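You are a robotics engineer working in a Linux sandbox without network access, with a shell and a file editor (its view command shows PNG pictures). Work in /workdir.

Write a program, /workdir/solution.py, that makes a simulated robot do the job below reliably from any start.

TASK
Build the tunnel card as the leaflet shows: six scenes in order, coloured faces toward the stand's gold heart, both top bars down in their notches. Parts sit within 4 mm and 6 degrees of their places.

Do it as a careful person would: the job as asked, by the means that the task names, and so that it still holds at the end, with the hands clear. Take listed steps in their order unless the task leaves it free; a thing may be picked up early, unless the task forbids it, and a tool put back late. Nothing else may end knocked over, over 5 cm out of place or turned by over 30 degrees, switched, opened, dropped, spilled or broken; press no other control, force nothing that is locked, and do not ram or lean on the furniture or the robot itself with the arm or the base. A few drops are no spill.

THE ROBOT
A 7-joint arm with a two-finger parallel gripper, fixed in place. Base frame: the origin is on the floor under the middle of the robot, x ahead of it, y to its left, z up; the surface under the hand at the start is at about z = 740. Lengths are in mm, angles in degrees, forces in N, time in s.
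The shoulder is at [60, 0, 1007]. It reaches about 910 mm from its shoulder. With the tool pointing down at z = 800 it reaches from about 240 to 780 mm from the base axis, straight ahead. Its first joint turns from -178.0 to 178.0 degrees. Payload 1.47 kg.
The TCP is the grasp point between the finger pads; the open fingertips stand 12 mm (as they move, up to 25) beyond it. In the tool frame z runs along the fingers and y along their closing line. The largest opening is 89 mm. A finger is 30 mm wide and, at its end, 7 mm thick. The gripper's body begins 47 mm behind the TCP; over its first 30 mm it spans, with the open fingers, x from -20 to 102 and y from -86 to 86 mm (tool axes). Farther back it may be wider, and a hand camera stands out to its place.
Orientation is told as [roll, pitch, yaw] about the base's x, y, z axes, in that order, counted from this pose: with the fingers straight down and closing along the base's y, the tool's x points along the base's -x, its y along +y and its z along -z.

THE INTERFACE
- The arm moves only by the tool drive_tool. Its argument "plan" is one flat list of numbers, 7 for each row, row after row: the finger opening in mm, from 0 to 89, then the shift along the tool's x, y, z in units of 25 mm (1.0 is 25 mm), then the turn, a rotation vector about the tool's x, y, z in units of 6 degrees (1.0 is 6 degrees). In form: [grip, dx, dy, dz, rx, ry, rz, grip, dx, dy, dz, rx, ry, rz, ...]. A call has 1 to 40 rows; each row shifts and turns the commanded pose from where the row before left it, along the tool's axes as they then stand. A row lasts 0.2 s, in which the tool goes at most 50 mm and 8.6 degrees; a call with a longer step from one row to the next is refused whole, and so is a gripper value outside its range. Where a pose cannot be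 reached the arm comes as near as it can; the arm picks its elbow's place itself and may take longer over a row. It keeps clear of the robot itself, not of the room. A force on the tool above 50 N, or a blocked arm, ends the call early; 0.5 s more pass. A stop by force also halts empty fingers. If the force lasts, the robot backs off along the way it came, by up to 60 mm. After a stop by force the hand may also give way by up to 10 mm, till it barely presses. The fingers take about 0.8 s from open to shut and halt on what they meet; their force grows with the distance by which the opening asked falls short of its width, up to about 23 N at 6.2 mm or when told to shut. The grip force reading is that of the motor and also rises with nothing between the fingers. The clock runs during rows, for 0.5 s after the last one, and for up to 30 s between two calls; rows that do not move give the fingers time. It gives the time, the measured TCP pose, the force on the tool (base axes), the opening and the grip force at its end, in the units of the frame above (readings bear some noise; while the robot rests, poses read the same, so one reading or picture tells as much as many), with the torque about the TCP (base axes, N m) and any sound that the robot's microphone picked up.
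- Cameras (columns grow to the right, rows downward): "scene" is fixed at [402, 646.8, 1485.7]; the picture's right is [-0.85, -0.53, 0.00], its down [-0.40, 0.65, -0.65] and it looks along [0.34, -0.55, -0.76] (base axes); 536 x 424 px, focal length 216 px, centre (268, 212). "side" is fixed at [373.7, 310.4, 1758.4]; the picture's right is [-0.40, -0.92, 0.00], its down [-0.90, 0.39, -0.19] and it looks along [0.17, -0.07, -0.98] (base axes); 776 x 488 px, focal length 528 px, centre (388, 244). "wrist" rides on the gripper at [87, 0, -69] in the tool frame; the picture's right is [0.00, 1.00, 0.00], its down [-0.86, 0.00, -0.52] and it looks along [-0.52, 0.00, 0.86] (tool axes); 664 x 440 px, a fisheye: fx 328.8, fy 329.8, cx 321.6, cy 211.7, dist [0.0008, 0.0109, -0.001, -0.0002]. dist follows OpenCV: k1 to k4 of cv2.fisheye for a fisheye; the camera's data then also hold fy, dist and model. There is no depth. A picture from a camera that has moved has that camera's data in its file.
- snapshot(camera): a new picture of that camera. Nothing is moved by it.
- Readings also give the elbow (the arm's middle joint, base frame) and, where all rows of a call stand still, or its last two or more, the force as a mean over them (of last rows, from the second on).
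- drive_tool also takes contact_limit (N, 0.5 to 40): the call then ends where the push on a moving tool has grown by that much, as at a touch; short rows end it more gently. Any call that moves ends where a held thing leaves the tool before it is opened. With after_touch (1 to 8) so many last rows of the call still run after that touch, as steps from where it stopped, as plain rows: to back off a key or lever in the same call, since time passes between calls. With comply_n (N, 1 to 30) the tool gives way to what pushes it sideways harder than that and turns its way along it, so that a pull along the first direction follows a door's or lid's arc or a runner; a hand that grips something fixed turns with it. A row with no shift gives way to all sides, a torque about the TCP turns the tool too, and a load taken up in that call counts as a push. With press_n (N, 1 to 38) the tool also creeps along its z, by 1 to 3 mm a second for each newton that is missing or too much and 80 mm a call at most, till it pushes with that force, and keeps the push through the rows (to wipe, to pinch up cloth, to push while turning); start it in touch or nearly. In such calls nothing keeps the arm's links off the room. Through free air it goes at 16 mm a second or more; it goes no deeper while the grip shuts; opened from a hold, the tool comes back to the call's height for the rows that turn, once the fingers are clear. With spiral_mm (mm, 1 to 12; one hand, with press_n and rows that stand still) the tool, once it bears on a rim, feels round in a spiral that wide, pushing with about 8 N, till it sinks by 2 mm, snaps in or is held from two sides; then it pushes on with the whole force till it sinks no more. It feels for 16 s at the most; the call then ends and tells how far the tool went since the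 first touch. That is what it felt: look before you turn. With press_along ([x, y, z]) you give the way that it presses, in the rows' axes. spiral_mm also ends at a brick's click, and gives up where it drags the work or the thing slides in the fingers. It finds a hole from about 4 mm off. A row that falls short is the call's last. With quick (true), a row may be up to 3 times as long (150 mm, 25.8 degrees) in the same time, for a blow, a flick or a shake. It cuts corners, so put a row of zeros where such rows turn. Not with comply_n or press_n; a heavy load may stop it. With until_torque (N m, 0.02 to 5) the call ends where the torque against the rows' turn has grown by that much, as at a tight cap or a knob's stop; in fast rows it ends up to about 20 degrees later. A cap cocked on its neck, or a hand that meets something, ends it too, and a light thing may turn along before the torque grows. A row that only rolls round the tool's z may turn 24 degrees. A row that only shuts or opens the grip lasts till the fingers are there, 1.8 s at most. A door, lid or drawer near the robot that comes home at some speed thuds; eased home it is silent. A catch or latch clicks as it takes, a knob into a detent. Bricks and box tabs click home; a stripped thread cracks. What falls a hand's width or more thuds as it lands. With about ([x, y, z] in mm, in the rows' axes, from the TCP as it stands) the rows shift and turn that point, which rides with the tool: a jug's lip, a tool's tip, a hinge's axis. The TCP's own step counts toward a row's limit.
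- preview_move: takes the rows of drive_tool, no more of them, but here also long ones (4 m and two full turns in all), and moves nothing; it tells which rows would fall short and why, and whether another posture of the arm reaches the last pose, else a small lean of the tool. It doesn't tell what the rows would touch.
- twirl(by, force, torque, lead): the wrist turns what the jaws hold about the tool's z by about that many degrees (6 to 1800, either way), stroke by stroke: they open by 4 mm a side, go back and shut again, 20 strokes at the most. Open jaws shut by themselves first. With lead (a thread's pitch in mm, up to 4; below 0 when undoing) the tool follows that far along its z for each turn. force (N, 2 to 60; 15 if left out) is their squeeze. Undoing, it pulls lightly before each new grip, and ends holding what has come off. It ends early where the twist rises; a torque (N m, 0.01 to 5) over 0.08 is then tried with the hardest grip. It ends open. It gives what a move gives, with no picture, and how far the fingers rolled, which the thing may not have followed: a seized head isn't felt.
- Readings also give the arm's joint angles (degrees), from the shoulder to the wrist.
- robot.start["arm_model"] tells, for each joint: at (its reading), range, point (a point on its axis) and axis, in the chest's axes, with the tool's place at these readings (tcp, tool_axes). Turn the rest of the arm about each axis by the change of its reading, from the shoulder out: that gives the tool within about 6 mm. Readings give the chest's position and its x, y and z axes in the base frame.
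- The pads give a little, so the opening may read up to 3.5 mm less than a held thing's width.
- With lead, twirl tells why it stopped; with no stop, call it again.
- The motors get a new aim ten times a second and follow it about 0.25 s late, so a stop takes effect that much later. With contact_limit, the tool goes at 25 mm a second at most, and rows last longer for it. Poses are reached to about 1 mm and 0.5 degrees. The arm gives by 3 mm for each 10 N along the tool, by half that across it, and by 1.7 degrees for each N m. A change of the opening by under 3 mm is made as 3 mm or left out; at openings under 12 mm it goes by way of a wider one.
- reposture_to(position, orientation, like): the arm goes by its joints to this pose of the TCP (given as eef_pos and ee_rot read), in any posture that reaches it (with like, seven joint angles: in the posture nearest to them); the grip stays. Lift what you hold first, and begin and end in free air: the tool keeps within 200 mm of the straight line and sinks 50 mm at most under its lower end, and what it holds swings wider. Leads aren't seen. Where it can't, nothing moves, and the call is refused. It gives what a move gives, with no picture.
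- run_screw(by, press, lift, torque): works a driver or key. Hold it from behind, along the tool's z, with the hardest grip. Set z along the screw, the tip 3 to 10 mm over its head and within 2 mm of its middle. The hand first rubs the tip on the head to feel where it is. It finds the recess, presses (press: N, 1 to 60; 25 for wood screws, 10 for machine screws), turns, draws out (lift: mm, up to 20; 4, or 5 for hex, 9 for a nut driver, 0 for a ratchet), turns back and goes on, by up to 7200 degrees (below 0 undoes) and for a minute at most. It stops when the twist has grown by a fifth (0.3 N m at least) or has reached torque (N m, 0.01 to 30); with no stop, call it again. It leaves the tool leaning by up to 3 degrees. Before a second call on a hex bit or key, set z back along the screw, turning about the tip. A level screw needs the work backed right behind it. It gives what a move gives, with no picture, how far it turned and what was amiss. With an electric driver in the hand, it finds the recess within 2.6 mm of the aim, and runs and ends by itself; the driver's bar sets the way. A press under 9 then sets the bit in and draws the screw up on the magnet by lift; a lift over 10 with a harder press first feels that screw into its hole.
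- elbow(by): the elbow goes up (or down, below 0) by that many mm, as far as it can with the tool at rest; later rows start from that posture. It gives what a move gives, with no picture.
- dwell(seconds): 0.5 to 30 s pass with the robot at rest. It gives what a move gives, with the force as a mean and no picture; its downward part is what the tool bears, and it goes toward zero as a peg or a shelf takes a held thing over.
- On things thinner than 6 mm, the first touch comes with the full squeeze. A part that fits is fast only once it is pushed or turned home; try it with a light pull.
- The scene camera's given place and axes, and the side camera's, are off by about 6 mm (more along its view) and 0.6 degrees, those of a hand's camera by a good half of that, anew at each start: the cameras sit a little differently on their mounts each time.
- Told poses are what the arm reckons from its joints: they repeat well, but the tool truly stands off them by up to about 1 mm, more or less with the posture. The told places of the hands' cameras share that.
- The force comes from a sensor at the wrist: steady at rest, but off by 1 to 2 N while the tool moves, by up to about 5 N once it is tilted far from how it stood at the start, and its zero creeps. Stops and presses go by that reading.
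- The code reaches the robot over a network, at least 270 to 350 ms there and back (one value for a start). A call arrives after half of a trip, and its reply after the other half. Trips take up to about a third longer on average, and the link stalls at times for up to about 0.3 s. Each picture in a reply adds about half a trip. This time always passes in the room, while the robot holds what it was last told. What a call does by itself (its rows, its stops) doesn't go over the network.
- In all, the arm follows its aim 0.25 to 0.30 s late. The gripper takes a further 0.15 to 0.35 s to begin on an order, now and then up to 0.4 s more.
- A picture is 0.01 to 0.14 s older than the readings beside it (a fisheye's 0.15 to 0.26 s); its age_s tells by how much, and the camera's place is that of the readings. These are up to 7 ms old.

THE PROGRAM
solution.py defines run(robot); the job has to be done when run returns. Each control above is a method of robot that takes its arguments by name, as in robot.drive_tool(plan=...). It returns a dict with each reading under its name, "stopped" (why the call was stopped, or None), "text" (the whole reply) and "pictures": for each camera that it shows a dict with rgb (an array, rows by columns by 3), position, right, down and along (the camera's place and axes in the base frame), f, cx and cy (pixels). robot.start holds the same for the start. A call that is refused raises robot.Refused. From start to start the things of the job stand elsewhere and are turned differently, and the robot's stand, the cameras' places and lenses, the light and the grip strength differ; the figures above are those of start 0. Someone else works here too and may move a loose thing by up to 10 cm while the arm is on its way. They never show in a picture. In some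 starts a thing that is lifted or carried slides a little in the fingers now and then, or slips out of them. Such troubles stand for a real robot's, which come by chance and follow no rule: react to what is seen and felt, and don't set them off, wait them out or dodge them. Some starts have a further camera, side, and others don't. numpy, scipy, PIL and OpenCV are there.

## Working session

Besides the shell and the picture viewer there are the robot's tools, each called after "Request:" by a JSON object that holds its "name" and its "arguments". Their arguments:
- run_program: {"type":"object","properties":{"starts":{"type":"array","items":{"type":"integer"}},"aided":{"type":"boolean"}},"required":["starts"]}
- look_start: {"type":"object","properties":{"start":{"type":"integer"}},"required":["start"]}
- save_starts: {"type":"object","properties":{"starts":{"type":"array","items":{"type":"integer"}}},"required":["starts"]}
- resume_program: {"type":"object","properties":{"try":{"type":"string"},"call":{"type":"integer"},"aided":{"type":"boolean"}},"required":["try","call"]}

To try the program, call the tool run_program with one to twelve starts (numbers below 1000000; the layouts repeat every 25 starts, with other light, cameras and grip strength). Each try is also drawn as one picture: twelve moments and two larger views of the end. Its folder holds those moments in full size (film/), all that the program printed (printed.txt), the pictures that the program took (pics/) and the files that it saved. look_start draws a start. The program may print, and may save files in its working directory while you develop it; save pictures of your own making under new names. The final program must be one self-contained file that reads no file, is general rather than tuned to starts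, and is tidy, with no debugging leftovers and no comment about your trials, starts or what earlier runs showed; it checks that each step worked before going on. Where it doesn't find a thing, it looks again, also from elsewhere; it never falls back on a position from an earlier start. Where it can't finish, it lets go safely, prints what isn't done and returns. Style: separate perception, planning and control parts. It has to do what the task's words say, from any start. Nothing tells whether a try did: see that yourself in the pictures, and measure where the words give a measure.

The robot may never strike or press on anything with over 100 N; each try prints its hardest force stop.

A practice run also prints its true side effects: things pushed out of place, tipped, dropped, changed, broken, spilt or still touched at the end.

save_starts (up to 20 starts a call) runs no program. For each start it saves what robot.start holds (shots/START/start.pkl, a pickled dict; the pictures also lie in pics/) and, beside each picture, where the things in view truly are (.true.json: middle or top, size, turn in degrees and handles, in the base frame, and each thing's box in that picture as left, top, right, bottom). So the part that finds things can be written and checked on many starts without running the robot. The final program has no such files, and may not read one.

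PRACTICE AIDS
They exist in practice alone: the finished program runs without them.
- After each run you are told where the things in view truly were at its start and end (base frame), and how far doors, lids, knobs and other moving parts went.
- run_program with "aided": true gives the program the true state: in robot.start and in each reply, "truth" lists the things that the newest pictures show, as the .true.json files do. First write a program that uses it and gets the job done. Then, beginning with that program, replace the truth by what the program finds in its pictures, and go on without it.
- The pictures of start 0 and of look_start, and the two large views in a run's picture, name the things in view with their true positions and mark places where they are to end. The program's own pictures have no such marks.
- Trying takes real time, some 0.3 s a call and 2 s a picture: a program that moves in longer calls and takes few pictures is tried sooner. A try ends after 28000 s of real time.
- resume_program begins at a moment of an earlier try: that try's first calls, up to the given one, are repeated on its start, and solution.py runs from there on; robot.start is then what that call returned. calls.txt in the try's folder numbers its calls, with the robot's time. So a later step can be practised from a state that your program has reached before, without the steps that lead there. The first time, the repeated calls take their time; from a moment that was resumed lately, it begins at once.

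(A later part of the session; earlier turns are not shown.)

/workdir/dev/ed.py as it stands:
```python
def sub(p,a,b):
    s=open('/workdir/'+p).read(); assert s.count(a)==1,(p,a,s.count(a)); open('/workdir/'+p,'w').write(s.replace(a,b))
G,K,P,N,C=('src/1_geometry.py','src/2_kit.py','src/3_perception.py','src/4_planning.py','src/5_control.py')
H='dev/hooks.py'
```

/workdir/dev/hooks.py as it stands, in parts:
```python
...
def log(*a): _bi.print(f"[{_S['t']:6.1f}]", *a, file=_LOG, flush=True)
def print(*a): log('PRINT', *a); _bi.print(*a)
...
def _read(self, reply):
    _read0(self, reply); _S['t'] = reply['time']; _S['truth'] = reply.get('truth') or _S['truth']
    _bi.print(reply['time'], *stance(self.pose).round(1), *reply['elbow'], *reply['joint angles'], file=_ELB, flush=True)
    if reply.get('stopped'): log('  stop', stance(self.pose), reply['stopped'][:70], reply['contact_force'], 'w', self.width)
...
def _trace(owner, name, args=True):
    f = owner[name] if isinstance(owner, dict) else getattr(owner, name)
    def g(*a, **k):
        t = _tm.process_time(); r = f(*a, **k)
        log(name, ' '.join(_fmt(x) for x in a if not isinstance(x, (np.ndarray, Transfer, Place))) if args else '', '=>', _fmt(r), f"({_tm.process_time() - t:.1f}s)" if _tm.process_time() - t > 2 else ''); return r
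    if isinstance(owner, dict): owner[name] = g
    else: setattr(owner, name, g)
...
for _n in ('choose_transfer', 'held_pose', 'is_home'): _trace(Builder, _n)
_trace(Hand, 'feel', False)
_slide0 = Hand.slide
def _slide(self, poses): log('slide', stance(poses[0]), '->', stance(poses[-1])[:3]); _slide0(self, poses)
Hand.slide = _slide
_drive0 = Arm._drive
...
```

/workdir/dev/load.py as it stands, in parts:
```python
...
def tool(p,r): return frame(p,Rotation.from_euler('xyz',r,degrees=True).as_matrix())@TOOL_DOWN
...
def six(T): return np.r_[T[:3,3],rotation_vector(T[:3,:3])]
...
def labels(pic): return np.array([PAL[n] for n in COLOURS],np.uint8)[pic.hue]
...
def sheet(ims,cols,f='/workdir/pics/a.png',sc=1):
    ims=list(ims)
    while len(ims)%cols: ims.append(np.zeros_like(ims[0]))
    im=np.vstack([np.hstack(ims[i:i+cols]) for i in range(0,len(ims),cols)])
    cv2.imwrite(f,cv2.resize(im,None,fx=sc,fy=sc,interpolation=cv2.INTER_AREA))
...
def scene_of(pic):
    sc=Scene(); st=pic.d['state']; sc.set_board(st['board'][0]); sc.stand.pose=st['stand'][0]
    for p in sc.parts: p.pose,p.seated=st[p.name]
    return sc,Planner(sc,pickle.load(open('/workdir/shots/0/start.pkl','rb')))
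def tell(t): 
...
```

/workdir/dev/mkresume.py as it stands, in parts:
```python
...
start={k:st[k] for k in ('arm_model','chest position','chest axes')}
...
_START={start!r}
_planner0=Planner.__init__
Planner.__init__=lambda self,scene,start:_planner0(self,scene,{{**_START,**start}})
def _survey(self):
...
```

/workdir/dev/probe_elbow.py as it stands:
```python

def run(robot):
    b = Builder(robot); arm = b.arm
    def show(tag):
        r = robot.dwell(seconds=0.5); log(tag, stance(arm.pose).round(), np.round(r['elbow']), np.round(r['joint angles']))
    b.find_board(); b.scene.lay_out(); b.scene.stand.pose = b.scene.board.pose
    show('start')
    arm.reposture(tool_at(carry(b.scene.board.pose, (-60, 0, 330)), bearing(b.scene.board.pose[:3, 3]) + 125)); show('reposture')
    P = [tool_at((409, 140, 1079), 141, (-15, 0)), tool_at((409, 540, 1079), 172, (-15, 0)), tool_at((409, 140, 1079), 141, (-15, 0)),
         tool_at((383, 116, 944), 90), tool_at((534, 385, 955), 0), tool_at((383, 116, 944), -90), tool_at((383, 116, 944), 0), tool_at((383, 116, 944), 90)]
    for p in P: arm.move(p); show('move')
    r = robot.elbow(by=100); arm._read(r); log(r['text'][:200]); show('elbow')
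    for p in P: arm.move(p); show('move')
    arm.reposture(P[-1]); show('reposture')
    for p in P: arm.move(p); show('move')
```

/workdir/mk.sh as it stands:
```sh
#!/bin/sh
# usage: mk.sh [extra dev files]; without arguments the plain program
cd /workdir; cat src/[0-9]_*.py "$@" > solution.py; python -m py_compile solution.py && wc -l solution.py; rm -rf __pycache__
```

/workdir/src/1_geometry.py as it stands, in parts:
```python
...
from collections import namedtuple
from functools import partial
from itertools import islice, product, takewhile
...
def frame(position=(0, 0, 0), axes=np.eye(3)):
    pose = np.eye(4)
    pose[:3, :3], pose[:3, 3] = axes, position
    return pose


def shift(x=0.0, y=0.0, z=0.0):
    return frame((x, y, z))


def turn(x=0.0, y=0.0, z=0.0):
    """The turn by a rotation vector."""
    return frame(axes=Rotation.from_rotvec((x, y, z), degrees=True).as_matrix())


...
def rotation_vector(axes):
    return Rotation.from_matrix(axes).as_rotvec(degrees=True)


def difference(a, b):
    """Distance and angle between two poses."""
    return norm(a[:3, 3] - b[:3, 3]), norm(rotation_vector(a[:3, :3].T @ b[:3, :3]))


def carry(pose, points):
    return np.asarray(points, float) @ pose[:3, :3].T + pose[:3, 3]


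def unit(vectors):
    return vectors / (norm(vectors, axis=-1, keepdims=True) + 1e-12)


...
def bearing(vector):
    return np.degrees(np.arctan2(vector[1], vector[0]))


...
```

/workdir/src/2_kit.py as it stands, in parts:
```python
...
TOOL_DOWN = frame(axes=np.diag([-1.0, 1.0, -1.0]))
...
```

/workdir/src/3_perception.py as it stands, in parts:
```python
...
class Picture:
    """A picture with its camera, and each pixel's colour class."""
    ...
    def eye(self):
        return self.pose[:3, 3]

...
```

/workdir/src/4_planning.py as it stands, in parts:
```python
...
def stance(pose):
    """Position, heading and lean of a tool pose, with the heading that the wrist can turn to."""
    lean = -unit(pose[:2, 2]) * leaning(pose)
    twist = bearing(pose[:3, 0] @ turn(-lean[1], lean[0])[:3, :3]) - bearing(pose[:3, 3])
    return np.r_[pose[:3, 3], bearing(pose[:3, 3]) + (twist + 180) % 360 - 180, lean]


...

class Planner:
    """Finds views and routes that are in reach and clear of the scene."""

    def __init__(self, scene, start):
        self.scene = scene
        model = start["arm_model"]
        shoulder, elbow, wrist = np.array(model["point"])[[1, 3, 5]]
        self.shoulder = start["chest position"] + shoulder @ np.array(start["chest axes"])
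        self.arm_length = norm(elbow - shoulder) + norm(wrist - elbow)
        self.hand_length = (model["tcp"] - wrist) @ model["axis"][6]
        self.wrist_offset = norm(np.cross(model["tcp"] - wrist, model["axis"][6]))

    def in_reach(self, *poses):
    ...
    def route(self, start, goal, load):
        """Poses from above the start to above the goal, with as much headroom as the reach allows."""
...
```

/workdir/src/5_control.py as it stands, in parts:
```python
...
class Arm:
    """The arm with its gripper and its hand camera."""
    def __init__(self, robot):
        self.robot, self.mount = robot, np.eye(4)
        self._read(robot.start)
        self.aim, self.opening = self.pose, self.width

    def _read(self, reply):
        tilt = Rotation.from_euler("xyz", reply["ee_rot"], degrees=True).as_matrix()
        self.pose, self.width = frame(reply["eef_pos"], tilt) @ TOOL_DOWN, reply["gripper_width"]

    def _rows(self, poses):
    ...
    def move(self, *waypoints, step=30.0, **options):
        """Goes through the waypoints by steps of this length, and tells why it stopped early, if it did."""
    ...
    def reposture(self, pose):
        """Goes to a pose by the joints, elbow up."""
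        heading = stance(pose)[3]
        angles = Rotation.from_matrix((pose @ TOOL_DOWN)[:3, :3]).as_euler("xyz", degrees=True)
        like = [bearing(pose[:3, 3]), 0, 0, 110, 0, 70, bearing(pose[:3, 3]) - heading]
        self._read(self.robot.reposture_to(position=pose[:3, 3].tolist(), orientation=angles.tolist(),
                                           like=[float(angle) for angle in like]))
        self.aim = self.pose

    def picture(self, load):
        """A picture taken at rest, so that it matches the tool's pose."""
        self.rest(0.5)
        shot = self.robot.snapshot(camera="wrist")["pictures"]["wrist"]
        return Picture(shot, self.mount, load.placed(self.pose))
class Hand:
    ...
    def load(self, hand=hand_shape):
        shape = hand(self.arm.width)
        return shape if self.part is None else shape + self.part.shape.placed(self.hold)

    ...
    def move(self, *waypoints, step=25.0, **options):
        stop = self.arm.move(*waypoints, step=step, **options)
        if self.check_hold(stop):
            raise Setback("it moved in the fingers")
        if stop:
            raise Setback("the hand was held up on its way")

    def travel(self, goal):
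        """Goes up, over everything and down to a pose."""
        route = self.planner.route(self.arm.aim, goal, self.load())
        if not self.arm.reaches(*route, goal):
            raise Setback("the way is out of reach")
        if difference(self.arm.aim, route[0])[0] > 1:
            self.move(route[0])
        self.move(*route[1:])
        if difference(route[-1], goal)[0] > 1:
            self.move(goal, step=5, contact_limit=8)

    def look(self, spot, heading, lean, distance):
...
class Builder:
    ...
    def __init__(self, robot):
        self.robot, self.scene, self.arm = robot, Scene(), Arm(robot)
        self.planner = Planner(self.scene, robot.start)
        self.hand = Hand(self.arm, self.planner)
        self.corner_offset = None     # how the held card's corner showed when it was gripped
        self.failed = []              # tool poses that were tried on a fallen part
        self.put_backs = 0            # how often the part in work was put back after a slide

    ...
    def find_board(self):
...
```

```bash
cd /workdir && R=$(ls runs | tail -1); cut -c1-220 runs/$R/log.txt | sed 's/\. / /g; s/  */ /g'
```

```text
[ 0.0] start [ 385 -148 1053 -180 -0 -0.] [ 114 175 1241.] [-95 -44 49 124 32 89 124.]
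[ 7.2] reposture [ 410 343 1079 161 -0 -0.] [ 107 42 1298.] [ 27 2 18 96 -1 82 -116.]
[ 10.9] move [ 408 139 1079 141 -15 -0.] [ -46 -28 1284.] [ 18 -32 6 132 -3 66 -117.]
[ 16.1] move [ 410 541 1077 172 -15 0.] [ 182 158 1228.] [ 45 33 29 59 -29 86 -102.]
[ 21.2] move [ 410 139 1080 141 -15 0.] [ -45 -26 1284.] [ 17 -31 6 131 -3 66 -117.]
[ 25.1] move [382 116 944 90 0 -0.] [ -13 4 1296.] [ 6 -24 13 143 6 60 -75.]
[ 30.1] move [534 384 954 0 0 0.] [ 228 90 1235.] [ 22 30 23 80 -12 72 46.]
[ 35.0] move [383 116 944 -90 -0 -0.] [ -13 2 1296.] [ 7 -24 12 144 6 59 105.]
[ 39.9] move [383 116 943 -0 0 -0.] [ -1 -25 1297.] [ 21 -23 -1 144 -0 60 20.]
[ 44.9] move [383 116 943 90 -0 -0.] [ 8 -53 1295.] [ 35 -24 -14 144 -7 60 -65.]
[ 47.3] time: 47.3
eef_pos: [382.6, 116.1, 943.1]
ee_rot: [0.0, 0.0, -89.8]
contact_force: [0.4, 0.2, 0.1]
wrist_torque: [-0.04, 0.06, 0.01]
gripper_width: 89.0
gripper_force: 0.0
joint angles: [35.3, -24.0, 
[ 47.3] elbow [383 116 943 90 -0 -0.] [ 8 -53 1295.] [ 35 -24 -14 144 -7 60 -65.]
[ 51.2] move [ 409 140 1079 141 -15 -0.] [ -13 -89 1281.] [ 44 -32 -14 131 -17 68 -105.]
[ 56.5] move [ 409 540 1079 172 -15 0.] [ 151 169 1234.] [ 62 30 0 61 -14 82 -109.]
[ 61.7] move [ 409 140 1079 141 -15 -0.] [ -12 -90 1281.] [ 44 -32 -14 131 -17 68 -105.]
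[ 65.6] move [383 116 944 90 0 0.] [ 8 -51 1296.] [ 34 -24 -14 144 -6 60 -65.]
[ 70.5] move [534 385 955 -0 -0 0.] [ 198 125 1240.] [44 28 -6 81 3 71 38.]
[ 75.5] move [383 116 944 -90 -0 -0.] [ 9 -53 1295.] [ 36 -24 -15 144 -7 60 116.]
[ 80.4] move [384 116 943 -0 -0 0.] [ 25 -88 1289.] [ 52 -27 -30 143 -15 61 33.]
[ 85.3] move [384 116 944 90 0 -0.] [ 51 -135 1272.] [ 70 -33 -45 142 -25 65 -49.]
[ 88.1] reposture [384 116 944 90 0 -0.] [ 20 -80 1291.] [ 48 -26 -26 143 -13 61 -60.]
[ 92.0] move [ 408 140 1078 141 -15 0.] [ 9 -117 1276.] [ 57 -34 -23 131 -23 71 -99.]
[ 97.3] move [ 409 540 1079 172 -15 0.] [ 136 177 1234.] [ 70 30 -13 61 -6 82 -112.]
[ 102.5] move [ 409 140 1079 141 -15 -0.] [ 9 -118 1275.] [ 57 -35 -24 131 -23 70 -100.]
[ 106.4] move [382 117 944 90 0 0.] [ 19 -77 1292.] [ 47 -26 -25 143 -12 61 -60.]
[ 111.3] move [534 385 956 0 -0 0.] [ 186 141 1237.] [ 54 30 -20 80 10 72 33.]
[ 116.3] move [382 116 944 -90 -0 0.] [ 19 -80 1291.] [ 48 -26 -26 144 -13 61 121.]
[ 121.2] move [383 116 944 -0 -0 0.] [ 43 -125 1277.] [ 66 -32 -42 143 -23 64 40.]
[ 126.2] move [383 116 944 90 0 -0.] [ 88 -188 1236.] [ 85 -45 -56 141 -37 72 -38.]
```

```bash
cd /workdir && python - <<'E'
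exec(open('dev/ed.py').read())
sub(N,'''class Planner:
    """Finds views''','''class Kinematics:
    """The arm's chain of joints."""

    def __init__(self, start):
        model, chest = start["arm_model"], frame(start["chest position"], np.transpose(start["chest axes"]))
        self.points, self.axes = carry(chest, model["point"]), unit(np.array(model["axis"]) @ chest[:3, :3].T)
        self.angles = np.array(model["at"])
        self.tool = chest @ frame(model["tcp"], np.transpose(model["tool_axes"]))

    def tool_pose(self, angles):
        pose = np.eye(4)
        for point, axis, angle in zip(self.points, self.axes, angles - self.angles):
            pose = pose @ shift(*point) @ turn(*axis * angle) @ shift(*-point)
        return pose @ self.tool

    def elbow_up(self, pose):
        """The joint angles for a tool pose with no twist in the upper arm."""
        def errors(six):
            error = inv(pose) @ self.tool_pose(np.insert(six, 2, 0))
            return np.r_[error[:3, 3], 5 * rotation_vector(error[:3, :3])]

        side = bearing(pose[:3, 3])
        return np.insert(least_squares(errors, [side, 0, 110, 0, 70, side - stance(pose)[3]]).x, 2, 0)


class Planner:
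    """Finds views''')
E
cd dev && cat > t16.py <<'E'
exec(open('load.py').read())
st=pickle.load(open('/workdir/shots/15/start.pkl','rb')); k=Kinematics(st)
print(np.array(st['arm_model']['tool_axes']).round(3), st['ee_rot'])
for s in (0,4,9):
    q=pickle.load(open(f'/workdir/shots/{s}/start.pkl','rb')); print(q['ee_rot'], np.round(q['arm_model']['tool_axes'],2).tolist(), difference(Kinematics(q).tool, tool(q['eef_pos'],q['ee_rot'])))
for q in ([70,-33,-45,142,-25,65,-49],[85,-45,-56,141,-37,72,-38],[-111,34,136,143,-25,65,-48],[-90,8,142,109,-18,69,-102],[22,30,23,80,-12,72,46],[-112,-51,135,49,16,97,35],[-153,25,165,157,-81,14,176]):
    q=np.array(q,float); T=k.tool_pose(q); t=time.time(); g=k.elbow_up(T); t=time.time()-t
    d=np.array([k.tool_pose(q+(g-q)*a)[:3,3]-T[:3,3] for a in np.linspace(0,1,11)])
    print(stance(T).round(),g.round(),'stray',norm(d,axis=1).max().round(),'sink',d[:,2].min().round(),'end',norm(d[-1]).round(1),round(t,2))
E
python t16.py
```

```text
[[-1. -0. -0.]
 [-0.  1.  0.]
 [ 0.  0. -1.]] [0.0, 0.0, 0.1]
[0.0, -0.1, 0.0] [[-1.0, -0.0, -0.0], [-0.0, 1.0, 0.0], [0.0, 0.0, -1.0]] (0.1378506147972496, 0.06695314418159708)
[0.0, 0.0, 0.1] [[-1.0, -0.0, -0.0], [-0.0, 1.0, 0.0], [0.0, 0.0, -1.0]] (0.18410579567195415, 0.038788786684695944)
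[0.0, 0.1, 0.1] [[-1.0, -0.0, 0.0], [-0.0, 1.0, 0.0], [-0.0, 0.0, -1.0]] (0.17416724376309123, 0.04812417618447402)
[385. 117. 945.  90.   0.  -0.] [ 20. -23.   0. 143.   0.  60. -71.] stray 18.0 sink -0.0 end 0.0 0.01
[383. 116. 944.  90.   0.  -1.] [ 19. -23.   0. 144.   1.  60. -71.] stray 40.0 sink 0.0 end 0.0 0.01
[380. 116. 944.  89.   0.  -0.] [ 20. -24.   0. 144.   0.  60. -70.] stray 153.0 sink -138.0 end 0.0 0.01
[ 411.  341. 1075.  159.  -15.    0.] [  49.   -6.    0.  109.  -12.   68. -106.] stray 55.0 sink -54.0 end 0.0 0.01
[536. 384. 959.  -0.  -0.  -0.] [39. 28.  0. 80. -0. 71. 39.] stray 5.0 sink -5.0 end 0.0 0.01
[522. 418. 984.  -0.  -4.  18.] [ 48.  45.   0.  49. -15.  97.  48.] stray 479.0 sink -0.0 end 0.0 0.01
[466. 117. 949. -90. -45.  -0.] [ 11. -24.   0. 158. -75.   8. 172.] stray 181.0 sink -170.0 end 0.0 0.02
```

```bash
cd /workdir && python - <<'E'
exec(open('dev/ed.py').read())
sub(C,'''        """Goes to a pose by the joints, elbow up."""
        heading = stance(pose)[3]
        angles = Rotation.from_matrix((pose @ TOOL_DOWN)[:3, :3]).as_euler("xyz", degrees=True)
        like = [bearing(pose[:3, 3]), 0, 0, 110, 0, 70, bearing(pose[:3, 3]) - heading]
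        self._read(self.robot.reposture_to(position=pose[:3, 3].tolist(), orientation=angles.tolist(),
                                           like=[float(angle) for angle in like]))
        self.aim = self.pose
''','''        """Goes to a pose by the joints, elbow up."""
        angles = Rotation.from_matrix((pose @ TOOL_DOWN)[:3, :3]).as_euler("xyz", degrees=True)
        self._read(self.robot.reposture_to(position=pose[:3, 3].tolist(), orientation=angles.tolist(),
                                           like=self.kinematics.elbow_up(pose).tolist()))
        self.aim = self.pose

    def tuck_elbow(self):
        """Undoes the twist that the upper arm gathers on its way, which would swing the elbow into the room."""
        if abs(self.joints[2]) > 22:
            with suppress(self.robot.Refused):
                self.reposture(self.aim)
''')
sub(C,'''        self.robot, self.mount = robot, np.eye(4)
''','''        self.robot, self.kinematics, self.mount = robot, Kinematics(robot.start), np.eye(4)
''')
sub(C,'''        self.pose, self.width = frame(reply["eef_pos"], tilt) @ TOOL_DOWN, reply["gripper_width"]
''','''        self.pose = frame(reply["eef_pos"], tilt) @ TOOL_DOWN
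        self.width, self.joints = reply["gripper_width"], reply["joint angles"]
''')
sub(C,'''            self.move(route[0])
        self.move(*route[1:])
''','''            self.move(route[0])
        if self.part is None:
            self.arm.tuck_elbow()
        self.move(*route[1:])
''')
sub(G,'from functools import partial','from contextlib import suppress\nfrom functools import partial')
sub(N,'''    def __init__(self, scene, start):
        self.scene = scene
        model = start["arm_model"]
        shoulder, elbow, wrist = np.array(model["point"])[[1, 3, 5]]
        self.shoulder = start["chest position"] + shoulder @ np.array(start["chest axes"])
        self.arm_length = norm(elbow - shoulder) + norm(wrist - elbow)
        self.hand_length = (model["tcp"] - wrist) @ model["axis"][6]
        self.wrist_offset = norm(np.cross(model["tcp"] - wrist, model["axis"][6]))
''','''    def __init__(self, scene, kinematics):
        self.scene = scene
        self.shoulder, elbow, wrist = kinematics.points[[1, 3, 5]]
        self.arm_length = norm(elbow - self.shoulder) + norm(wrist - elbow)
        hand = carry(inv(kinematics.tool), wrist)
        self.hand_length, self.wrist_offset = -hand[2], norm(hand[:2])
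''')
sub(C,'Planner(self.scene, robot.start)','Planner(self.scene, self.arm.kinematics)')
sub('dev/load.py',"Planner(sc,pickle.load(open('/workdir/shots/0/start.pkl','rb')))","Planner(sc,Kinematics(pickle.load(open('/workdir/shots/0/start.pkl','rb'))))")
sub('dev/mkresume.py','''_planner0=Planner.__init__
Planner.__init__=lambda self,scene,start:_planner0(self,scene,{{**_START,**start}})''','''_kin0=Kinematics.__init__
Kinematics.__init__=lambda self,start:_kin0(self,_START)''')
sub(H,"_trace(Hand, 'feel', False)","""_trace(Hand, 'feel', False)
_rep0 = Arm.reposture
def _rep(self, pose): j = self.joints; _rep0(self, pose); log('  pic-less reposture', np.round(j), '->', np.round(self.joints), difference(self.pose, pose))
Arm.reposture = _rep""")
E
sed -i "s/for p in P: arm.move(p); show('move')/for p in P: arm.tuck_elbow(); arm.move(p); show('move')/" dev/probe_elbow.py; ./mk.sh dev/hooks.py dev/probe_elbow.py
```

```text
1757 solution.py
```

Request:
{"name": "run_program", "arguments": {"starts": [15]}}

```text
start 15: the program ran to its end; ended at 133 s after 58 calls; force stops 0; side effects: none; picture: runs/023_start15/film.png
truly, at the start (base frame, mm): sky scene card middle [509.0, 115.0, 801.0], turned -90.0 degrees; mountain scene card middle [463.0, 565.0, 801.0], turned -90.0 degrees; forest scene card middle [554.0, 115.0, 801.0], turned -90.0 degrees; cottage scene card middle [554.0, 565.0, 801.0], turned -90.0 degrees; garden scene card middle [464.0, 115.0, 801.0], turned -90.0 degrees; window scene card middle [505.0, 565.0, 802.0], turned -90.0 degrees; notched top bar middle [387.0, 428.0, 765.0], turned 0.0 degrees; notched top bar middle [387.0, 252.0, 765.0], turned 0.0 degrees
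truly, at the end (base frame, mm): sky scene card middle [509.0, 115.0, 801.0], turned -90.0 degrees; mountain scene card middle [463.0, 565.0, 801.0], turned -90.0 degrees; forest scene card middle [554.0, 115.0, 801.0], turned -90.0 degrees; cottage scene card middle [554.0, 565.0, 801.0], turned -90.0 degrees; garden scene card middle [464.0, 115.0, 801.0], turned -90.0 degrees; window scene card middle [505.0, 565.0, 802.0], turned -90.0 degrees; notched top bar middle [387.0, 428.0, 765.0], turned 0.0 degrees; notched top bar middle [387.0, 252.0, 765.0], turned 0.0 degrees; teal work board middle [472.0, 340.0, 752.0], turned -90.0 degrees; grooved card stand middle [532.0, 340.0, 775.0], turned -90.0 degrees; tunnel card leaflet middle [777.0, 299.0, 873.0], turned -91.0 degrees
```

```bash
cd /workdir && R=$(ls runs | tail -1); grep -E "move|repost" runs/$R/log.txt | cut -c1-150 | sed 's/\. / /g; s/  */ /g'
```

```text
[ 7.2] pic-less reposture [-95 -44 49 124 32 89 124.] -> [ 26 2 19 96 -1 82 -116.] (0.7280696784439215, 0.1549043482005
[ 7.2] reposture [ 410 343 1079 161 0 0.] [ 108 42 1298.] [ 26 2 19 96 -1 82 -116.]
[ 10.9] move [ 408 139 1079 141 -15 -0.] [ -47 -26 1284.] [ 17 -32 7 132 -2 66 -118.]
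[ 16.1] move [ 410 540 1078 172 -15 0.] [ 183 157 1228.] [ 44 33 30 59 -30 86 -102.]
[ 18.9] pic-less reposture [ 44 33 30 59 -30 86 -102.] -> [ 60 30 2 61 -14 82 -109.] (0.5123475382980687, 0.284655
[ 22.8] move [ 407 139 1080 141 -15 0.] [ -15 -86 1282.] [ 43 -32 -13 131 -16 68 -105.]
[ 26.7] move [383 116 944 90 -0 0.] [ 6 -48 1296.] [ 33 -24 -12 144 -6 60 -65.]
[ 31.7] move [534 385 956 -0 0 0.] [ 202 120 1240.] [41 28 -2 80 1 71 39.]
[ 36.6] move [383 115 944 -90 0 -0.] [ 7 -49 1296.] [ 34 -24 -13 144 -6 60 115.]
[ 41.6] move [384 116 944 0 -0 -0.] [ 22 -84 1290.] [ 50 -26 -28 143 -14 61 32.]
[ 44.5] pic-less reposture [ 50 -26 -28 143 -14 61 31.] -> [ 20 -23 -0 144 0 60 20.] (0.4847679857416332, 0.07071068709352507)
[ 48.2] move [383 116 944 90 -0 -0.] [ 7 -51 1296.] [ 34 -24 -13 144 -6 60 -65.]
[ 54.6] move [ 409 139 1079 141 -15 -0.] [ -14 -88 1282.] [ 44 -32 -14 131 -16 68 -106.]
[ 59.7] move [ 409 540 1078 172 -15 -0.] [ 151 168 1236.] [ 61 30 1 61 -14 82 -109.]
[ 64.8] move [ 410 140 1080 141 -15 -0.] [ -12 -88 1282.] [ 44 -32 -14 131 -16 68 -106.]
[ 68.8] move [384 116 945 90 -0 0.] [ 7 -50 1296.] [ 34 -24 -13 144 -6 60 -65.]
[ 73.7] move [534 384 955 -0 -0 0.] [ 201 121 1240.] [42 28 -3 81 2 71 38.]
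[ 78.6] move [383 116 944 -90 0 -0.] [ 8 -51 1296.] [ 35 -24 -14 143 -6 60 115.]
[ 83.6] move [383 116 944 0 0 0.] [ 24 -86 1290.] [ 51 -26 -29 143 -14 62 32.]
[ 86.5] pic-less reposture [ 51 -26 -29 143 -14 62 32.] -> [ 20 -23 -0 144 0 60 20.] (0.6595452979135998, 0.14142134726243155)
[ 90.2] move [383 116 944 90 -0 0.] [ 7 -50 1296.] [ 34 -24 -13 144 -6 60 -65.]
[ 92.8] pic-less reposture [ 34 -24 -13 144 -6 60 -65.] -> [ 20 -23 -0 144 -0 60 -70.] (0.3605551275463903, 0.24487766449524512)
[ 92.8] reposture [383 116 944 90 -0 0.] [ -3 -24 1297.] [ 20 -23 -0 144 -0 60 -70.]
[ 96.8] move [ 409 140 1079 141 -15 -0.] [ -32 -57 1284.] [ 30 -31 -4 132 -9 66 -112.]
[ 102.0] move [ 408 540 1079 172 -15 -0.] [ 168 160 1234.] [ 51 31 17 61 -22 84 -105.]
[ 107.2] move [ 409 140 1079 141 -15 0.] [ -34 -51 1285.] [ 28 -31 -2 131 -8 67 -112.]
[ 111.1] move [383 116 944 90 -0 -0.] [ -5 -20 1297.] [ 18 -23 2 144 1 59 -71.]
[ 116.3] move [534 385 954 -0 -0 0.] [ 215 103 1239.] [30 29 12 81 -6 71 43.]
[ 121.2] move [383 116 944 -90 0 -0.] [ -4 -18 1297.] [ 17 -23 2 144 1 60 109.]
[ 126.1] move [383 116 944 0 0 0.] [ 7 -47 1296.] [ 33 -24 -12 143 -6 60 24.]
[ 131.1] move [383 116 944 90 -0 0.] [ 23 -85 1290.] [ 51 -26 -28 143 -14 61 -58.]
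```

```bash
cd /workdir && rm -f runs/00*/p*.pkl runs/01[0-4]*/p*.pkl; ./mk.sh dev/hooks.py
```

```text
1742 solution.py
```

Request:
{"name": "run_program", "arguments": {"starts": [100,101,102,103,104,105,106,107,108,109,110,111]}}

```text
start 100: the program ran to its end; ended at 743 s after 457 calls; force stops 0; side effects: none; picture: runs/024_start100/film.png
truly, at the start (base frame, mm): sky scene card middle [609.0, 65.0, 801.0], turned -90.0 degrees; mountain scene card middle [563.0, 515.0, 801.0], turned -90.0 degrees; forest scene card middle [654.0, 65.0, 801.0], turned -90.0 degrees; cottage scene card middle [654.0, 515.0, 801.0], turned -90.0 degrees; garden scene card middle [564.0, 65.0, 801.0], turned -90.0 degrees; window scene card middle [605.0, 515.0, 802.0], turned -90.0 degrees; notched top bar middle [487.0, 378.0, 765.0], turned 0.0 degrees; notched top bar middle [487.0, 202.0, 765.0], turned 0.0 degrees; teal work board middle [572.0, 290.0, 752.0], turned -90.0 degrees; grooved card stand middle [632.0, 290.0, 775.0], turned -90.0 degrees
truly, at the end (base frame, mm): sky scene card middle [687.0, 290.0, 823.0], turned -90.0 degrees; mountain scene card middle [665.0, 290.0, 823.0], turned -90.0 degrees; forest scene card middle [643.0, 290.0, 823.0], turned -90.0 degrees; cottage scene card middle [621.0, 290.0, 823.0], turned -90.0 degrees; garden scene card middle [599.0, 289.0, 823.0], turned -90.0 degrees; window scene card middle [577.0, 290.0, 823.0], turned -90.0 degrees; notched top bar middle [632.0, 335.0, 873.0], turned -90.0 degrees; notched top bar middle [632.0, 245.0, 873.0], turned -90.0 degrees; grooved card stand middle [632.0, 290.0, 775.0], turned -90.0 degrees; teal work board middle [572.0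, 290.0, 752.0], turned -90.0 degrees
mountain card: it slid in the fingers and was put back
forest card: it slid in the fingers and was put back
The tunnel card is built.

start 101: the program ran to its end; ended at 769 s after 469 calls; force stops 0; side effects: none; picture: runs/024_start101/film.png
truly, at the start (base frame, mm): sky scene card middle [609.0, 65.0, 801.0], turned -90.0 degrees; mountain scene card middle [564.0, 515.0, 801.0], turned -90.0 degrees; forest scene card middle [654.0, 65.0, 801.0], turned -90.0 degrees; cottage scene card middle [654.0, 515.0, 801.0], turned -90.0 degrees; garden scene card middle [564.0, 65.0, 801.0], turned -90.0 degrees; window scene card middle [605.0, 515.0, 802.0], turned -90.0 degrees; notched top bar middle [487.0, 378.0, 765.0], turned 0.0 degrees; notched top bar middle [487.0, 202.0, 765.0], turned 0.0 degrees; teal work board middle [572.0, 290.0, 752.0], turned -90.0 degrees; grooved card stand middle [632.0, 290.0, 775.0], turned -90.0 degrees
truly, at the end (base frame, mm): sky scene card middle [687.0, 291.0, 823.0], turned -90.0 degrees; mountain scene card middle [665.0, 291.0, 823.0], turned -90.0 degrees; forest scene card middle [643.0, 290.0, 823.0], turned -90.0 degrees; cottage scene card middle [621.0, 290.0, 823.0], turned -90.0 degrees; garden scene card middle [599.0, 289.0, 823.0], turned -90.0 degrees; window scene card middle [577.0, 289.0, 823.0], turned -90.0 degrees; notched top bar middle [632.0, 335.0, 873.0], turned -89.0 degrees; notched top bar middle [633.0, 245.0, 873.0], turned -89.0 degrees; grooved card stand middle [632.0, 290.0, 775.0], turned -90.0 degrees; teal work board middle [572.0, 290.0, 752.0], turned -90.0 degrees
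forest card: it slid in the fingers and was put back
window card: it slipped out of the fingers
left bar: it slipped out of the fingers
The tunnel card is built.

start 102: the program ran to its end; ended at 791 s after 494 calls; force stops 0; side effects: none; picture: runs/024_start102/film.png
truly, at the start (base frame, mm): sky scene card middle [609.0, 65.0, 801.0], turned -90.0 degrees; mountain scene card middle [564.0, 515.0, 801.0], turned -90.0 degrees; forest scene card middle [654.0, 65.0, 801.0], turned -90.0 degrees; cottage scene card middle [654.0, 515.0, 801.0], turned -90.0 degrees; garden scene card middle [564.0, 65.0, 801.0], turned -90.0 degrees; window scene card middle [605.0, 515.0, 802.0], turned -90.0 degrees; notched top bar middle [487.0, 378.0, 765.0], turned 0.0 degrees; notched top bar middle [487.0, 202.0, 765.0], turned 0.0 degrees
truly, at the end (base frame, mm): sky scene card middle [687.0, 291.0, 823.0], turned -90.0 degrees; mountain scene card middle [665.0, 290.0, 823.0], turned -90.0 degrees; forest scene card middle [643.0, 290.0, 823.0], turned -90.0 degrees; cottage scene card middle [620.0, 290.0, 823.0], turned -90.0 degrees; garden scene card middle [599.0, 290.0, 823.0], turned -90.0 degrees; window scene card middle [577.0, 291.0, 823.0], turned -90.0 degrees; notched top bar middle [632.0, 336.0, 873.0], turned -90.0 degrees; notched top bar middle [631.0, 246.0, 873.0], turned -90.0 degrees; grooved card stand middle [632.0, 290.0, 775.0], turned -90.0 degrees; teal work board middle [572.0, 290.0, 752.0], turned -90.0 degrees; tunnel card leaflet middle [884.0, 323.0, 873.0], turned -88.0 degrees
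The tunnel card is built.

start 103: the program ran to its end; ended at 686 s after 453 calls; force stops 0; side effects: none; picture: runs/024_start103/film.png
truly, at the start (base frame, mm): sky scene card middle [609.0, 65.0, 801.0], turned -90.0 degrees; mountain scene card middle [563.0, 515.0, 801.0], turned -90.0 degrees; forest scene card middle [654.0, 65.0, 801.0], turned -90.0 degrees; cottage scene card middle [654.0, 515.0, 801.0], turned -90.0 degrees; garden scene card middle [564.0, 65.0, 801.0], turned -90.0 degrees; window scene card middle [605.0, 515.0, 802.0], turned -90.0 degrees; notched top bar middle [487.0, 378.0, 765.0], turned 0.0 degrees; notched top bar middle [487.0, 202.0, 765.0], turned 0.0 degrees; teal work board middle [572.0, 290.0, 752.0], turned -90.0 degrees
truly, at the end (base frame, mm): sky scene card middle [687.0, 290.0, 823.0], turned -90.0 degrees; mountain scene card middle [665.0, 290.0, 823.0], turned -90.0 degrees; forest scene card middle [643.0, 290.0, 823.0], turned -90.0 degrees; cottage scene card middle [621.0, 289.0, 823.0], turned -90.0 degrees; garden scene card middle [599.0, 289.0, 823.0], turned -90.0 degrees; window scene card middle [577.0, 289.0, 823.0], turned -90.0 degrees; notched top bar middle [632.0, 334.0, 873.0], turned -89.0 degrees; notched top bar middle [632.0, 245.0, 873.0], turned -89.0 degrees; grooved card stand middle [632.0, 290.0, 775.0], turned -90.0 degrees; teal work board middle [572.0, 290.0, 752.0], turned -90.0 degrees
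sky card: it slipped out of the fingers
mountain card: it slipped out of the fingers
The tunnel card is built.

start 104: the program ran to its end; ended at 653 s after 402 calls; force stops 0; side effects: none; picture: runs/024_start104/film.png
truly, at the start (base frame, mm): sky scene card middle [609.0, -35.0, 801.0], turned -90.0 degrees; mountain scene card middle [564.0, 415.0, 801.0], turned -90.0 degrees; forest scene card middle [654.0, -35.0, 801.0], turned -90.0 degrees; cottage scene card middle [654.0, 415.0, 801.0], turned -90.0 degrees; garden scene card middle [564.0, -35.0, 801.0], turned -90.0 degrees; window scene card middle [605.0, 415.0, 802.0], turned -90.0 degrees; notched top bar middle [487.0, 278.0, 765.0], turned 0.0 degrees; notched top bar middle [487.0, 102.0, 765.0], turned 0.0 degrees; teal work board middle [572.0, 190.0, 752.0], turned -90.0 degrees; grooved card stand middle [632.0, 190.0, 775.0], turned -90.0 degrees
truly, at the end (base frame, mm): sky scene card middle [687.0, 190.0, 823.0], turned -90.0 degrees; mountain scene card middle [665.0, 190.0, 823.0], turned -90.0 degrees; forest scene card middle [643.0, 191.0, 823.0], turned -90.0 degrees; cottage scene card middle [621.0, 190.0, 823.0], turned -90.0 degrees; garden scene card middle [599.0, 190.0, 823.0], turned -90.0 degrees; window scene card middle [577.0, 189.0, 823.0], turned -90.0 degrees; notched top bar middle [632.0, 235.0, 873.0], turned -90.0 degrees; notched top bar middle [632.0, 145.0, 873.0], turned -90.0 degrees; grooved card stand middle [632.0, 190.0, 775.0], turned -90.0 degrees; teal work board middle [572.0, 190.0, 752.0], turned -90.0 degrees; tunnel card leaflet middle [860.0, 230.0, 873.0], turned -91.0 degrees
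The tunnel card is built.

start 105: the program ran to its end; ended at 645 s after 411 calls; force stops 0; side effects: none; picture: runs/024_start105/film.png
truly, at the start (base frame, mm): sky scene card middle [559.0, -35.0, 801.0], turned -90.0 degrees; mountain scene card middle [514.0, 415.0, 801.0], turned -90.0 degrees; forest scene card middle [604.0, -35.0, 801.0], turned -90.0 degrees; cottage scene card middle [604.0, 415.0, 801.0], turned -90.0 degrees; garden scene card middle [514.0, -35.0, 801.0], turned -90.0 degrees; window scene card middle [555.0, 415.0, 802.0], turned -90.0 degrees; notched top bar middle [437.0, 278.0, 765.0], turned 0.0 degrees; notched top bar middle [437.0, 102.0, 765.0], turned 0.0 degrees; teal work board middle [522.0, 190.0, 752.0], turned -90.0 degrees; grooved card stand middle [582.0, 190.0, 775.0], turned -90.0 degrees
truly, at the end (base frame, mm): sky scene card middle [637.0, 190.0, 823.0], turned -90.0 degrees; mountain scene card middle [615.0, 190.0, 823.0], turned -90.0 degrees; forest scene card middle [593.0, 190.0, 823.0], turned -90.0 degrees; cottage scene card middle [571.0, 190.0, 823.0], turned -90.0 degrees; garden scene card middle [549.0, 189.0, 823.0], turned -90.0 degrees; window scene card middle [527.0, 189.0, 823.0], turned -90.0 degrees; notched top bar middle [582.0, 235.0, 873.0], turned -90.0 degrees; notched top bar middle [582.0, 145.0, 873.0], turned -90.0 degrees; grooved card stand middle [582.0, 190.0, 775.0], turned -90.0 degrees; teal work board middle [522.0, 190.0, 752.0], turned -90.0 degrees; tunnel card leaflet middle [832.0, 219.0, 873.0], turned -92.0 degrees
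The tunnel card is built.

start 106: the program ran to its end; ended at 712 s after 434 calls; force stops 0; side effects: none; picture: runs/024_start106/film.png
truly, at the start (base frame, mm): sky scene card middle [609.0, -35.0, 801.0], turned -90.0 degrees; mountain scene card middle [564.0, 415.0, 801.0], turned -90.0 degrees; forest scene card middle [654.0, -35.0, 801.0], turned -90.0 degrees; cottage scene card middle [654.0, 415.0, 801.0], turned -90.0 degrees; garden scene card middle [564.0, -35.0, 801.0], turned -90.0 degrees; window scene card middle [605.0, 415.0, 802.0], turned -90.0 degrees; notched top bar middle [487.0, 278.0, 765.0], turned 0.0 degrees; notched top bar middle [487.0, 102.0, 765.0], turned 0.0 degrees
truly, at the end (base frame, mm): sky scene card middle [687.0, 191.0, 823.0], turned -90.0 degrees; mountain scene card middle [665.0, 190.0, 823.0], turned -90.0 degrees; forest scene card middle [643.0, 190.0, 823.0], turned -90.0 degrees; cottage scene card middle [621.0, 190.0, 823.0], turned -90.0 degrees; garden scene card middle [599.0, 190.0, 823.0], turned -90.0 degrees; window scene card middle [577.0, 190.0, 823.0], turned -90.0 degrees; notched top bar middle [632.0, 235.0, 873.0], turned -90.0 degrees; notched top bar middle [632.0, 145.0, 873.0], turned -90.0 degrees; grooved card stand middle [632.0, 190.0, 775.0], turned -90.0 degrees; teal work board middle [572.0, 190.0, 752.0], turned -90.0 degrees
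forest card: it slid in the fingers and was put back
The tunnel card is built.

start 107: the program ran to its end; ended at 636 s after 408 calls; force stops 0; side effects: none; picture: runs/024_start107/film.png
truly, at the start (base frame, mm): sky scene card middle [609.0, -35.0, 801.0], turned -90.0 degrees; mountain scene card middle [564.0, 415.0, 801.0], turned -90.0 degrees; forest scene card middle [654.0, -35.0, 801.0], turned -90.0 degrees; cottage scene card middle [654.0, 415.0, 801.0], turned -90.0 degrees; garden scene card middle [564.0, -35.0, 801.0], turned -90.0 degrees; window scene card middle [605.0, 415.0, 802.0], turned -90.0 degrees; notched top bar middle [487.0, 278.0, 765.0], turned 0.0 degrees; notched top bar middle [487.0, 102.0, 765.0], turned 0.0 degrees; teal work board middle [572.0, 190.0, 752.0], turned -90.0 degrees; grooved card stand middle [632.0, 190.0, 775.0], turned -90.0 degrees
truly, at the end (base frame, mm): sky scene card middle [687.0, 190.0, 823.0], turned -90.0 degrees; mountain scene card middle [665.0, 191.0, 823.0], turned -90.0 degrees; forest scene card middle [643.0, 191.0, 823.0], turned -90.0 degrees; cottage scene card middle [621.0, 190.0, 823.0], turned -90.0 degrees; garden scene card middle [599.0, 190.0, 823.0], turned -90.0 degrees; window scene card middle [577.0, 191.0, 823.0], turned -90.0 degrees; notched top bar middle [632.0, 236.0, 873.0], turned -90.0 degrees; notched top bar middle [632.0, 145.0, 873.0], turned -90.0 degrees; grooved card stand middle [632.0, 190.0, 775.0], turned -90.0 degrees; teal work board middle [572.0, 190.0, 752.0], turned -90.0 degrees; tunnel card leaflet middle [881.0, 223.0, 873.0], turned -86.0 degrees
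The tunnel card is built.

start 108: the program ran to its end; ended at 628 s after 406 calls; force stops 0; side effects: none; picture: runs/024_start108/film.png
truly, at the start (base frame, mm): sky scene card middle [609.0, 15.0, 801.0], turned -90.0 degrees; mountain scene card middle [564.0, 465.0, 801.0], turned -90.0 degrees; forest scene card middle [654.0, 15.0, 801.0], turned -90.0 degrees; cottage scene card middle [654.0, 465.0, 801.0], turned -90.0 degrees; garden scene card middle [564.0, 15.0, 801.0], turned -90.0 degrees; window scene card middle [605.0, 465.0, 802.0], turned -90.0 degrees; notched top bar middle [487.0, 328.0, 765.0], turned 0.0 degrees; notched top bar middle [487.0, 152.0, 765.0], turned 0.0 degrees; teal work board middle [572.0, 240.0, 752.0], turned -90.0 degrees; grooved card stand middle [632.0, 240.0, 775.0], turned -90.0 degrees
truly, at the end (base frame, mm): sky scene card middle [687.0, 240.0, 823.0], turned -90.0 degrees; mountain scene card middle [665.0, 240.0, 823.0], turned -90.0 degrees; forest scene card middle [643.0, 240.0, 823.0], turned -90.0 degrees; cottage scene card middle [621.0, 241.0, 823.0], turned -90.0 degrees; garden scene card middle [599.0, 241.0, 823.0], turned -90.0 degrees; window scene card middle [577.0, 240.0, 823.0], turned -90.0 degrees; notched top bar middle [632.0, 285.0, 873.0], turned -91.0 degrees; notched top bar middle [632.0, 195.0, 873.0], turned -90.0 degrees; grooved card stand middle [632.0, 240.0, 775.0], turned -90.0 degrees; teal work board middle [572.0, 240.0, 752.0], turned -90.0 degrees; tunnel card leaflet middle [878.0, 312.0, 873.0], turned -88.0 degrees
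The tunnel card is built.

start 109: the program ran to its end; ended at 669 s after 444 calls; force stops 0; side effects: none; picture: runs/024_start109/film.png
truly, at the start (base frame, mm): sky scene card middle [509.0, 115.0, 801.0], turned -90.0 degrees; mountain scene card middle [464.0, 565.0, 801.0], turned -90.0 degrees; forest scene card middle [554.0, 115.0, 801.0], turned -90.0 degrees; cottage scene card middle [554.0, 565.0, 801.0], turned -90.0 degrees; garden scene card middle [464.0, 115.0, 801.0], turned -90.0 degrees; window scene card middle [505.0, 565.0, 802.0], turned -90.0 degrees; notched top bar middle [387.0, 428.0, 765.0], turned 0.0 degrees; notched top bar middle [387.0, 252.0, 765.0], turned 0.0 degrees; teal work board middle [472.0, 340.0, 752.0], turned -90.0 degrees; grooved card stand middle [532.0, 340.0, 775.0], turned -90.0 degrees
truly, at the end (base frame, mm): sky scene card middle [587.0, 339.0, 823.0], turned -90.0 degrees; mountain scene card middle [565.0, 341.0, 823.0], turned -90.0 degrees; forest scene card middle [543.0, 339.0, 823.0], turned -90.0 degrees; cottage scene card middle [521.0, 340.0, 823.0], turned -90.0 degrees; garden scene card middle [499.0, 339.0, 823.0], turned -90.0 degrees; window scene card middle [477.0, 340.0, 823.0], turned -90.0 degrees; notched top bar middle [532.0, 385.0, 873.0], turned -90.0 degrees; notched top bar middle [532.0, 295.0, 873.0], turned -90.0 degrees; grooved card stand middle [532.0, 340.0, 775.0], turned -90.0 degrees; teal work board middle [472.0, 340.0, 752.0], turned -90.0 degrees; tunnel card leaflet middle [764.0, 405.0, 873.0], turned -90.0 degrees
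garden card: it slipped out of the fingers
right bar: it slipped out of the fingers
The tunnel card is built.

start 110: the program ran to its end; ended at 66 s after 48 calls; force stops 0; side effects: none; picture: runs/024_start110/film.png
truly, at the start (base frame, mm): sky scene card middle [609.0, -35.0, 801.0], turned -90.0 degrees; mountain scene card middle [564.0, 415.0, 801.0], turned -90.0 degrees; forest scene card middle [654.0, -35.0, 801.0], turned -90.0 degrees; cottage scene card middle [654.0, 415.0, 801.0], turned -90.0 degrees; garden scene card middle [564.0, -35.0, 801.0], turned -90.0 degrees; window scene card middle [605.0, 415.0, 802.0], turned -90.0 degrees; notched top bar middle [487.0, 278.0, 765.0], turned 0.0 degrees; notched top bar middle [487.0, 102.0, 765.0], turned 0.0 degrees; teal work board middle [572.0, 190.0, 752.0], turned -90.0 degrees
truly, at the end (base frame, mm): sky scene card middle [609.0, -35.0, 801.0], turned -90.0 degrees; mountain scene card middle [564.0, 415.0, 801.0], turned -90.0 degrees; forest scene card middle [654.0, -35.0, 801.0], turned -90.0 degrees; cottage scene card middle [654.0, 415.0, 801.0], turned -90.0 degrees; garden scene card middle [564.0, -35.0, 801.0], turned -90.0 degrees; window scene card middle [605.0, 415.0, 802.0], turned -90.0 degrees; notched top bar middle [487.0, 278.0, 765.0], turned 0.0 degrees; notched top bar middle [487.0, 102.0, 765.0], turned 0.0 degrees
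survey: the board with the kit is not seen
survey: the board with the kit is not seen
survey: the board with the kit is not seen
Not in its seat: sky card, mountain card, forest card, cottage card, garden card, window card, right bar, left bar

start 111: the program ran to its end; ended at 1526 s after 965 calls; force stops 0; side effects: none; picture: runs/024_start111/film.png
truly, at the start (base frame, mm): sky scene card middle [509.0, 115.0, 801.0], turned -90.0 degrees; mountain scene card middle [463.0, 565.0, 801.0], turned -90.0 degrees; forest scene card middle [554.0, 115.0, 801.0], turned -90.0 degrees; cottage scene card middle [554.0, 565.0, 801.0], turned -90.0 degrees; garden scene card middle [464.0, 115.0, 801.0], turned -90.0 degrees; window scene card middle [505.0, 565.0, 802.0], turned -90.0 degrees; notched top bar middle [387.0, 428.0, 765.0], turned 0.0 degrees; notched top bar middle [387.0, 252.0, 765.0], turned 0.0 degrees; teal work board middle [472.0, 340.0, 752.0], turned -90.0 degrees
truly, at the end (base frame, mm): sky scene card middle [587.0, 340.0, 823.0], turned -90.0 degrees; mountain scene card middle [478.0, 116.0, 813.0], turned -90.0 degrees; forest scene card middle [507.0, 117.0, 801.0], turned -90.0 degrees; cottage scene card middle [554.0, 565.0, 801.0], turned -90.0 degrees; garden scene card middle [459.0, 115.0, 802.0], turned -90.0 degrees; window scene card middle [481.0, 185.0, 811.0], turned -95.0 degrees; notched top bar middle [387.0, 428.0, 765.0], turned 0.0 degrees; notched top bar middle [387.0, 252.0, 765.0], turned 0.0 degrees; grooved card stand middle [532.0, 340.0, 775.0], turned -90.0 degrees; teal work board middle [472.0, 340.0, 752.0], turned -90.0 degrees
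mountain card: it slipped out of the fingers
mountain card: the hand was held up on its way
mountain card: the fingers met something before they were round it
mountain card: the fingers met something before they were round it
mountain card: the fingers did not get hold of it
mountain card: the fingers did not get hold of it
mountain card: the fingers met something before they were round it
mountain card: the fingers met something before they were round it
mountain card: it sits askew in the fingers
mountain card: the fingers did not get hold of it
mountain card: the fingers did not get hold of it
mountain card: it is not seen well enough
mountain card: it is not seen well enough
mountain card: it is not seen well enough
mountain card: it is not seen well enough
mountain card: it is not seen well enough
mountain card: it is not seen well enough
mountain card: it is not seen well enough
mountain card: it is not seen well enough
mountain card: it is not seen well enough
mountain card: it is not seen well enough
mountain card: it is not seen well enough
mountain card: it is not seen well enough
mountain card: it is not seen well enough
mountain card: it is not seen well enough
mountain card: it is not seen well enough
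mountain card: it is not seen well enough
mountain card: it is not seen well enough
mountain card: it is not seen well enough
mountain card: it is not seen well enough
mountain card: it is not seen well enough
mountain card: it is not seen well enough
mountain card: it is not seen well enough
mountain card: it is not seen well enough
mountain card: it is not seen well enough
mountain card: it is not seen well enough
Not in its seat: mountain card, forest card, cottage card, garden card, window card, right bar, left bar
```

```bash
cd /workdir; ls runs/024_start110/pics | head -8; cd dev; python - <<'E'
exec(open('load.py').read())
import json
from PIL import Image
ims=[]
for f in sorted(glob.glob('../runs/024_start110/pics/*.png'))[:5]:
    j=json.load(open(f[:-4]+'.json')); j['rgb']=np.array(Image.open(f).convert('RGB'))
    p=Picture(j); r=find_board([p]); print(f[-16:],None if r is None else (six(r[0]).round(),r[1]))
    ims+= [cv2.resize(p.rgb[...,::-1].astype(np.uint8),(500,340)),cv2.resize(labels(p),(500,340),interpolation=0)]
sheet(ims[:6],2)
E
```

```text
000_scene.json
000_scene.png
000_side.json
000_side.png
000_wrist.json
000_wrist.png
004_wrist.json
004_wrist.png
cs/000_scene.png (array([577., 170., 749.,   0.,   0.,   1.]), array([335.71, 811.39]))
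ics/000_side.png (array([572., 195., 749.,   0.,   0.,  -0.]), array([330., 765.]))
cs/000_wrist.png (array([570., 182., 749.,   0.,   0.,  -0.]), array([325., 750.]))
cs/004_wrist.png (array([568., 188., 749.,   0.,   0.,  -0.]), array([330., 760.]))
cs/005_scene.png (array([578., 165., 749.,   0.,   0.,   1.]), array([339.11, 823.42]))
```

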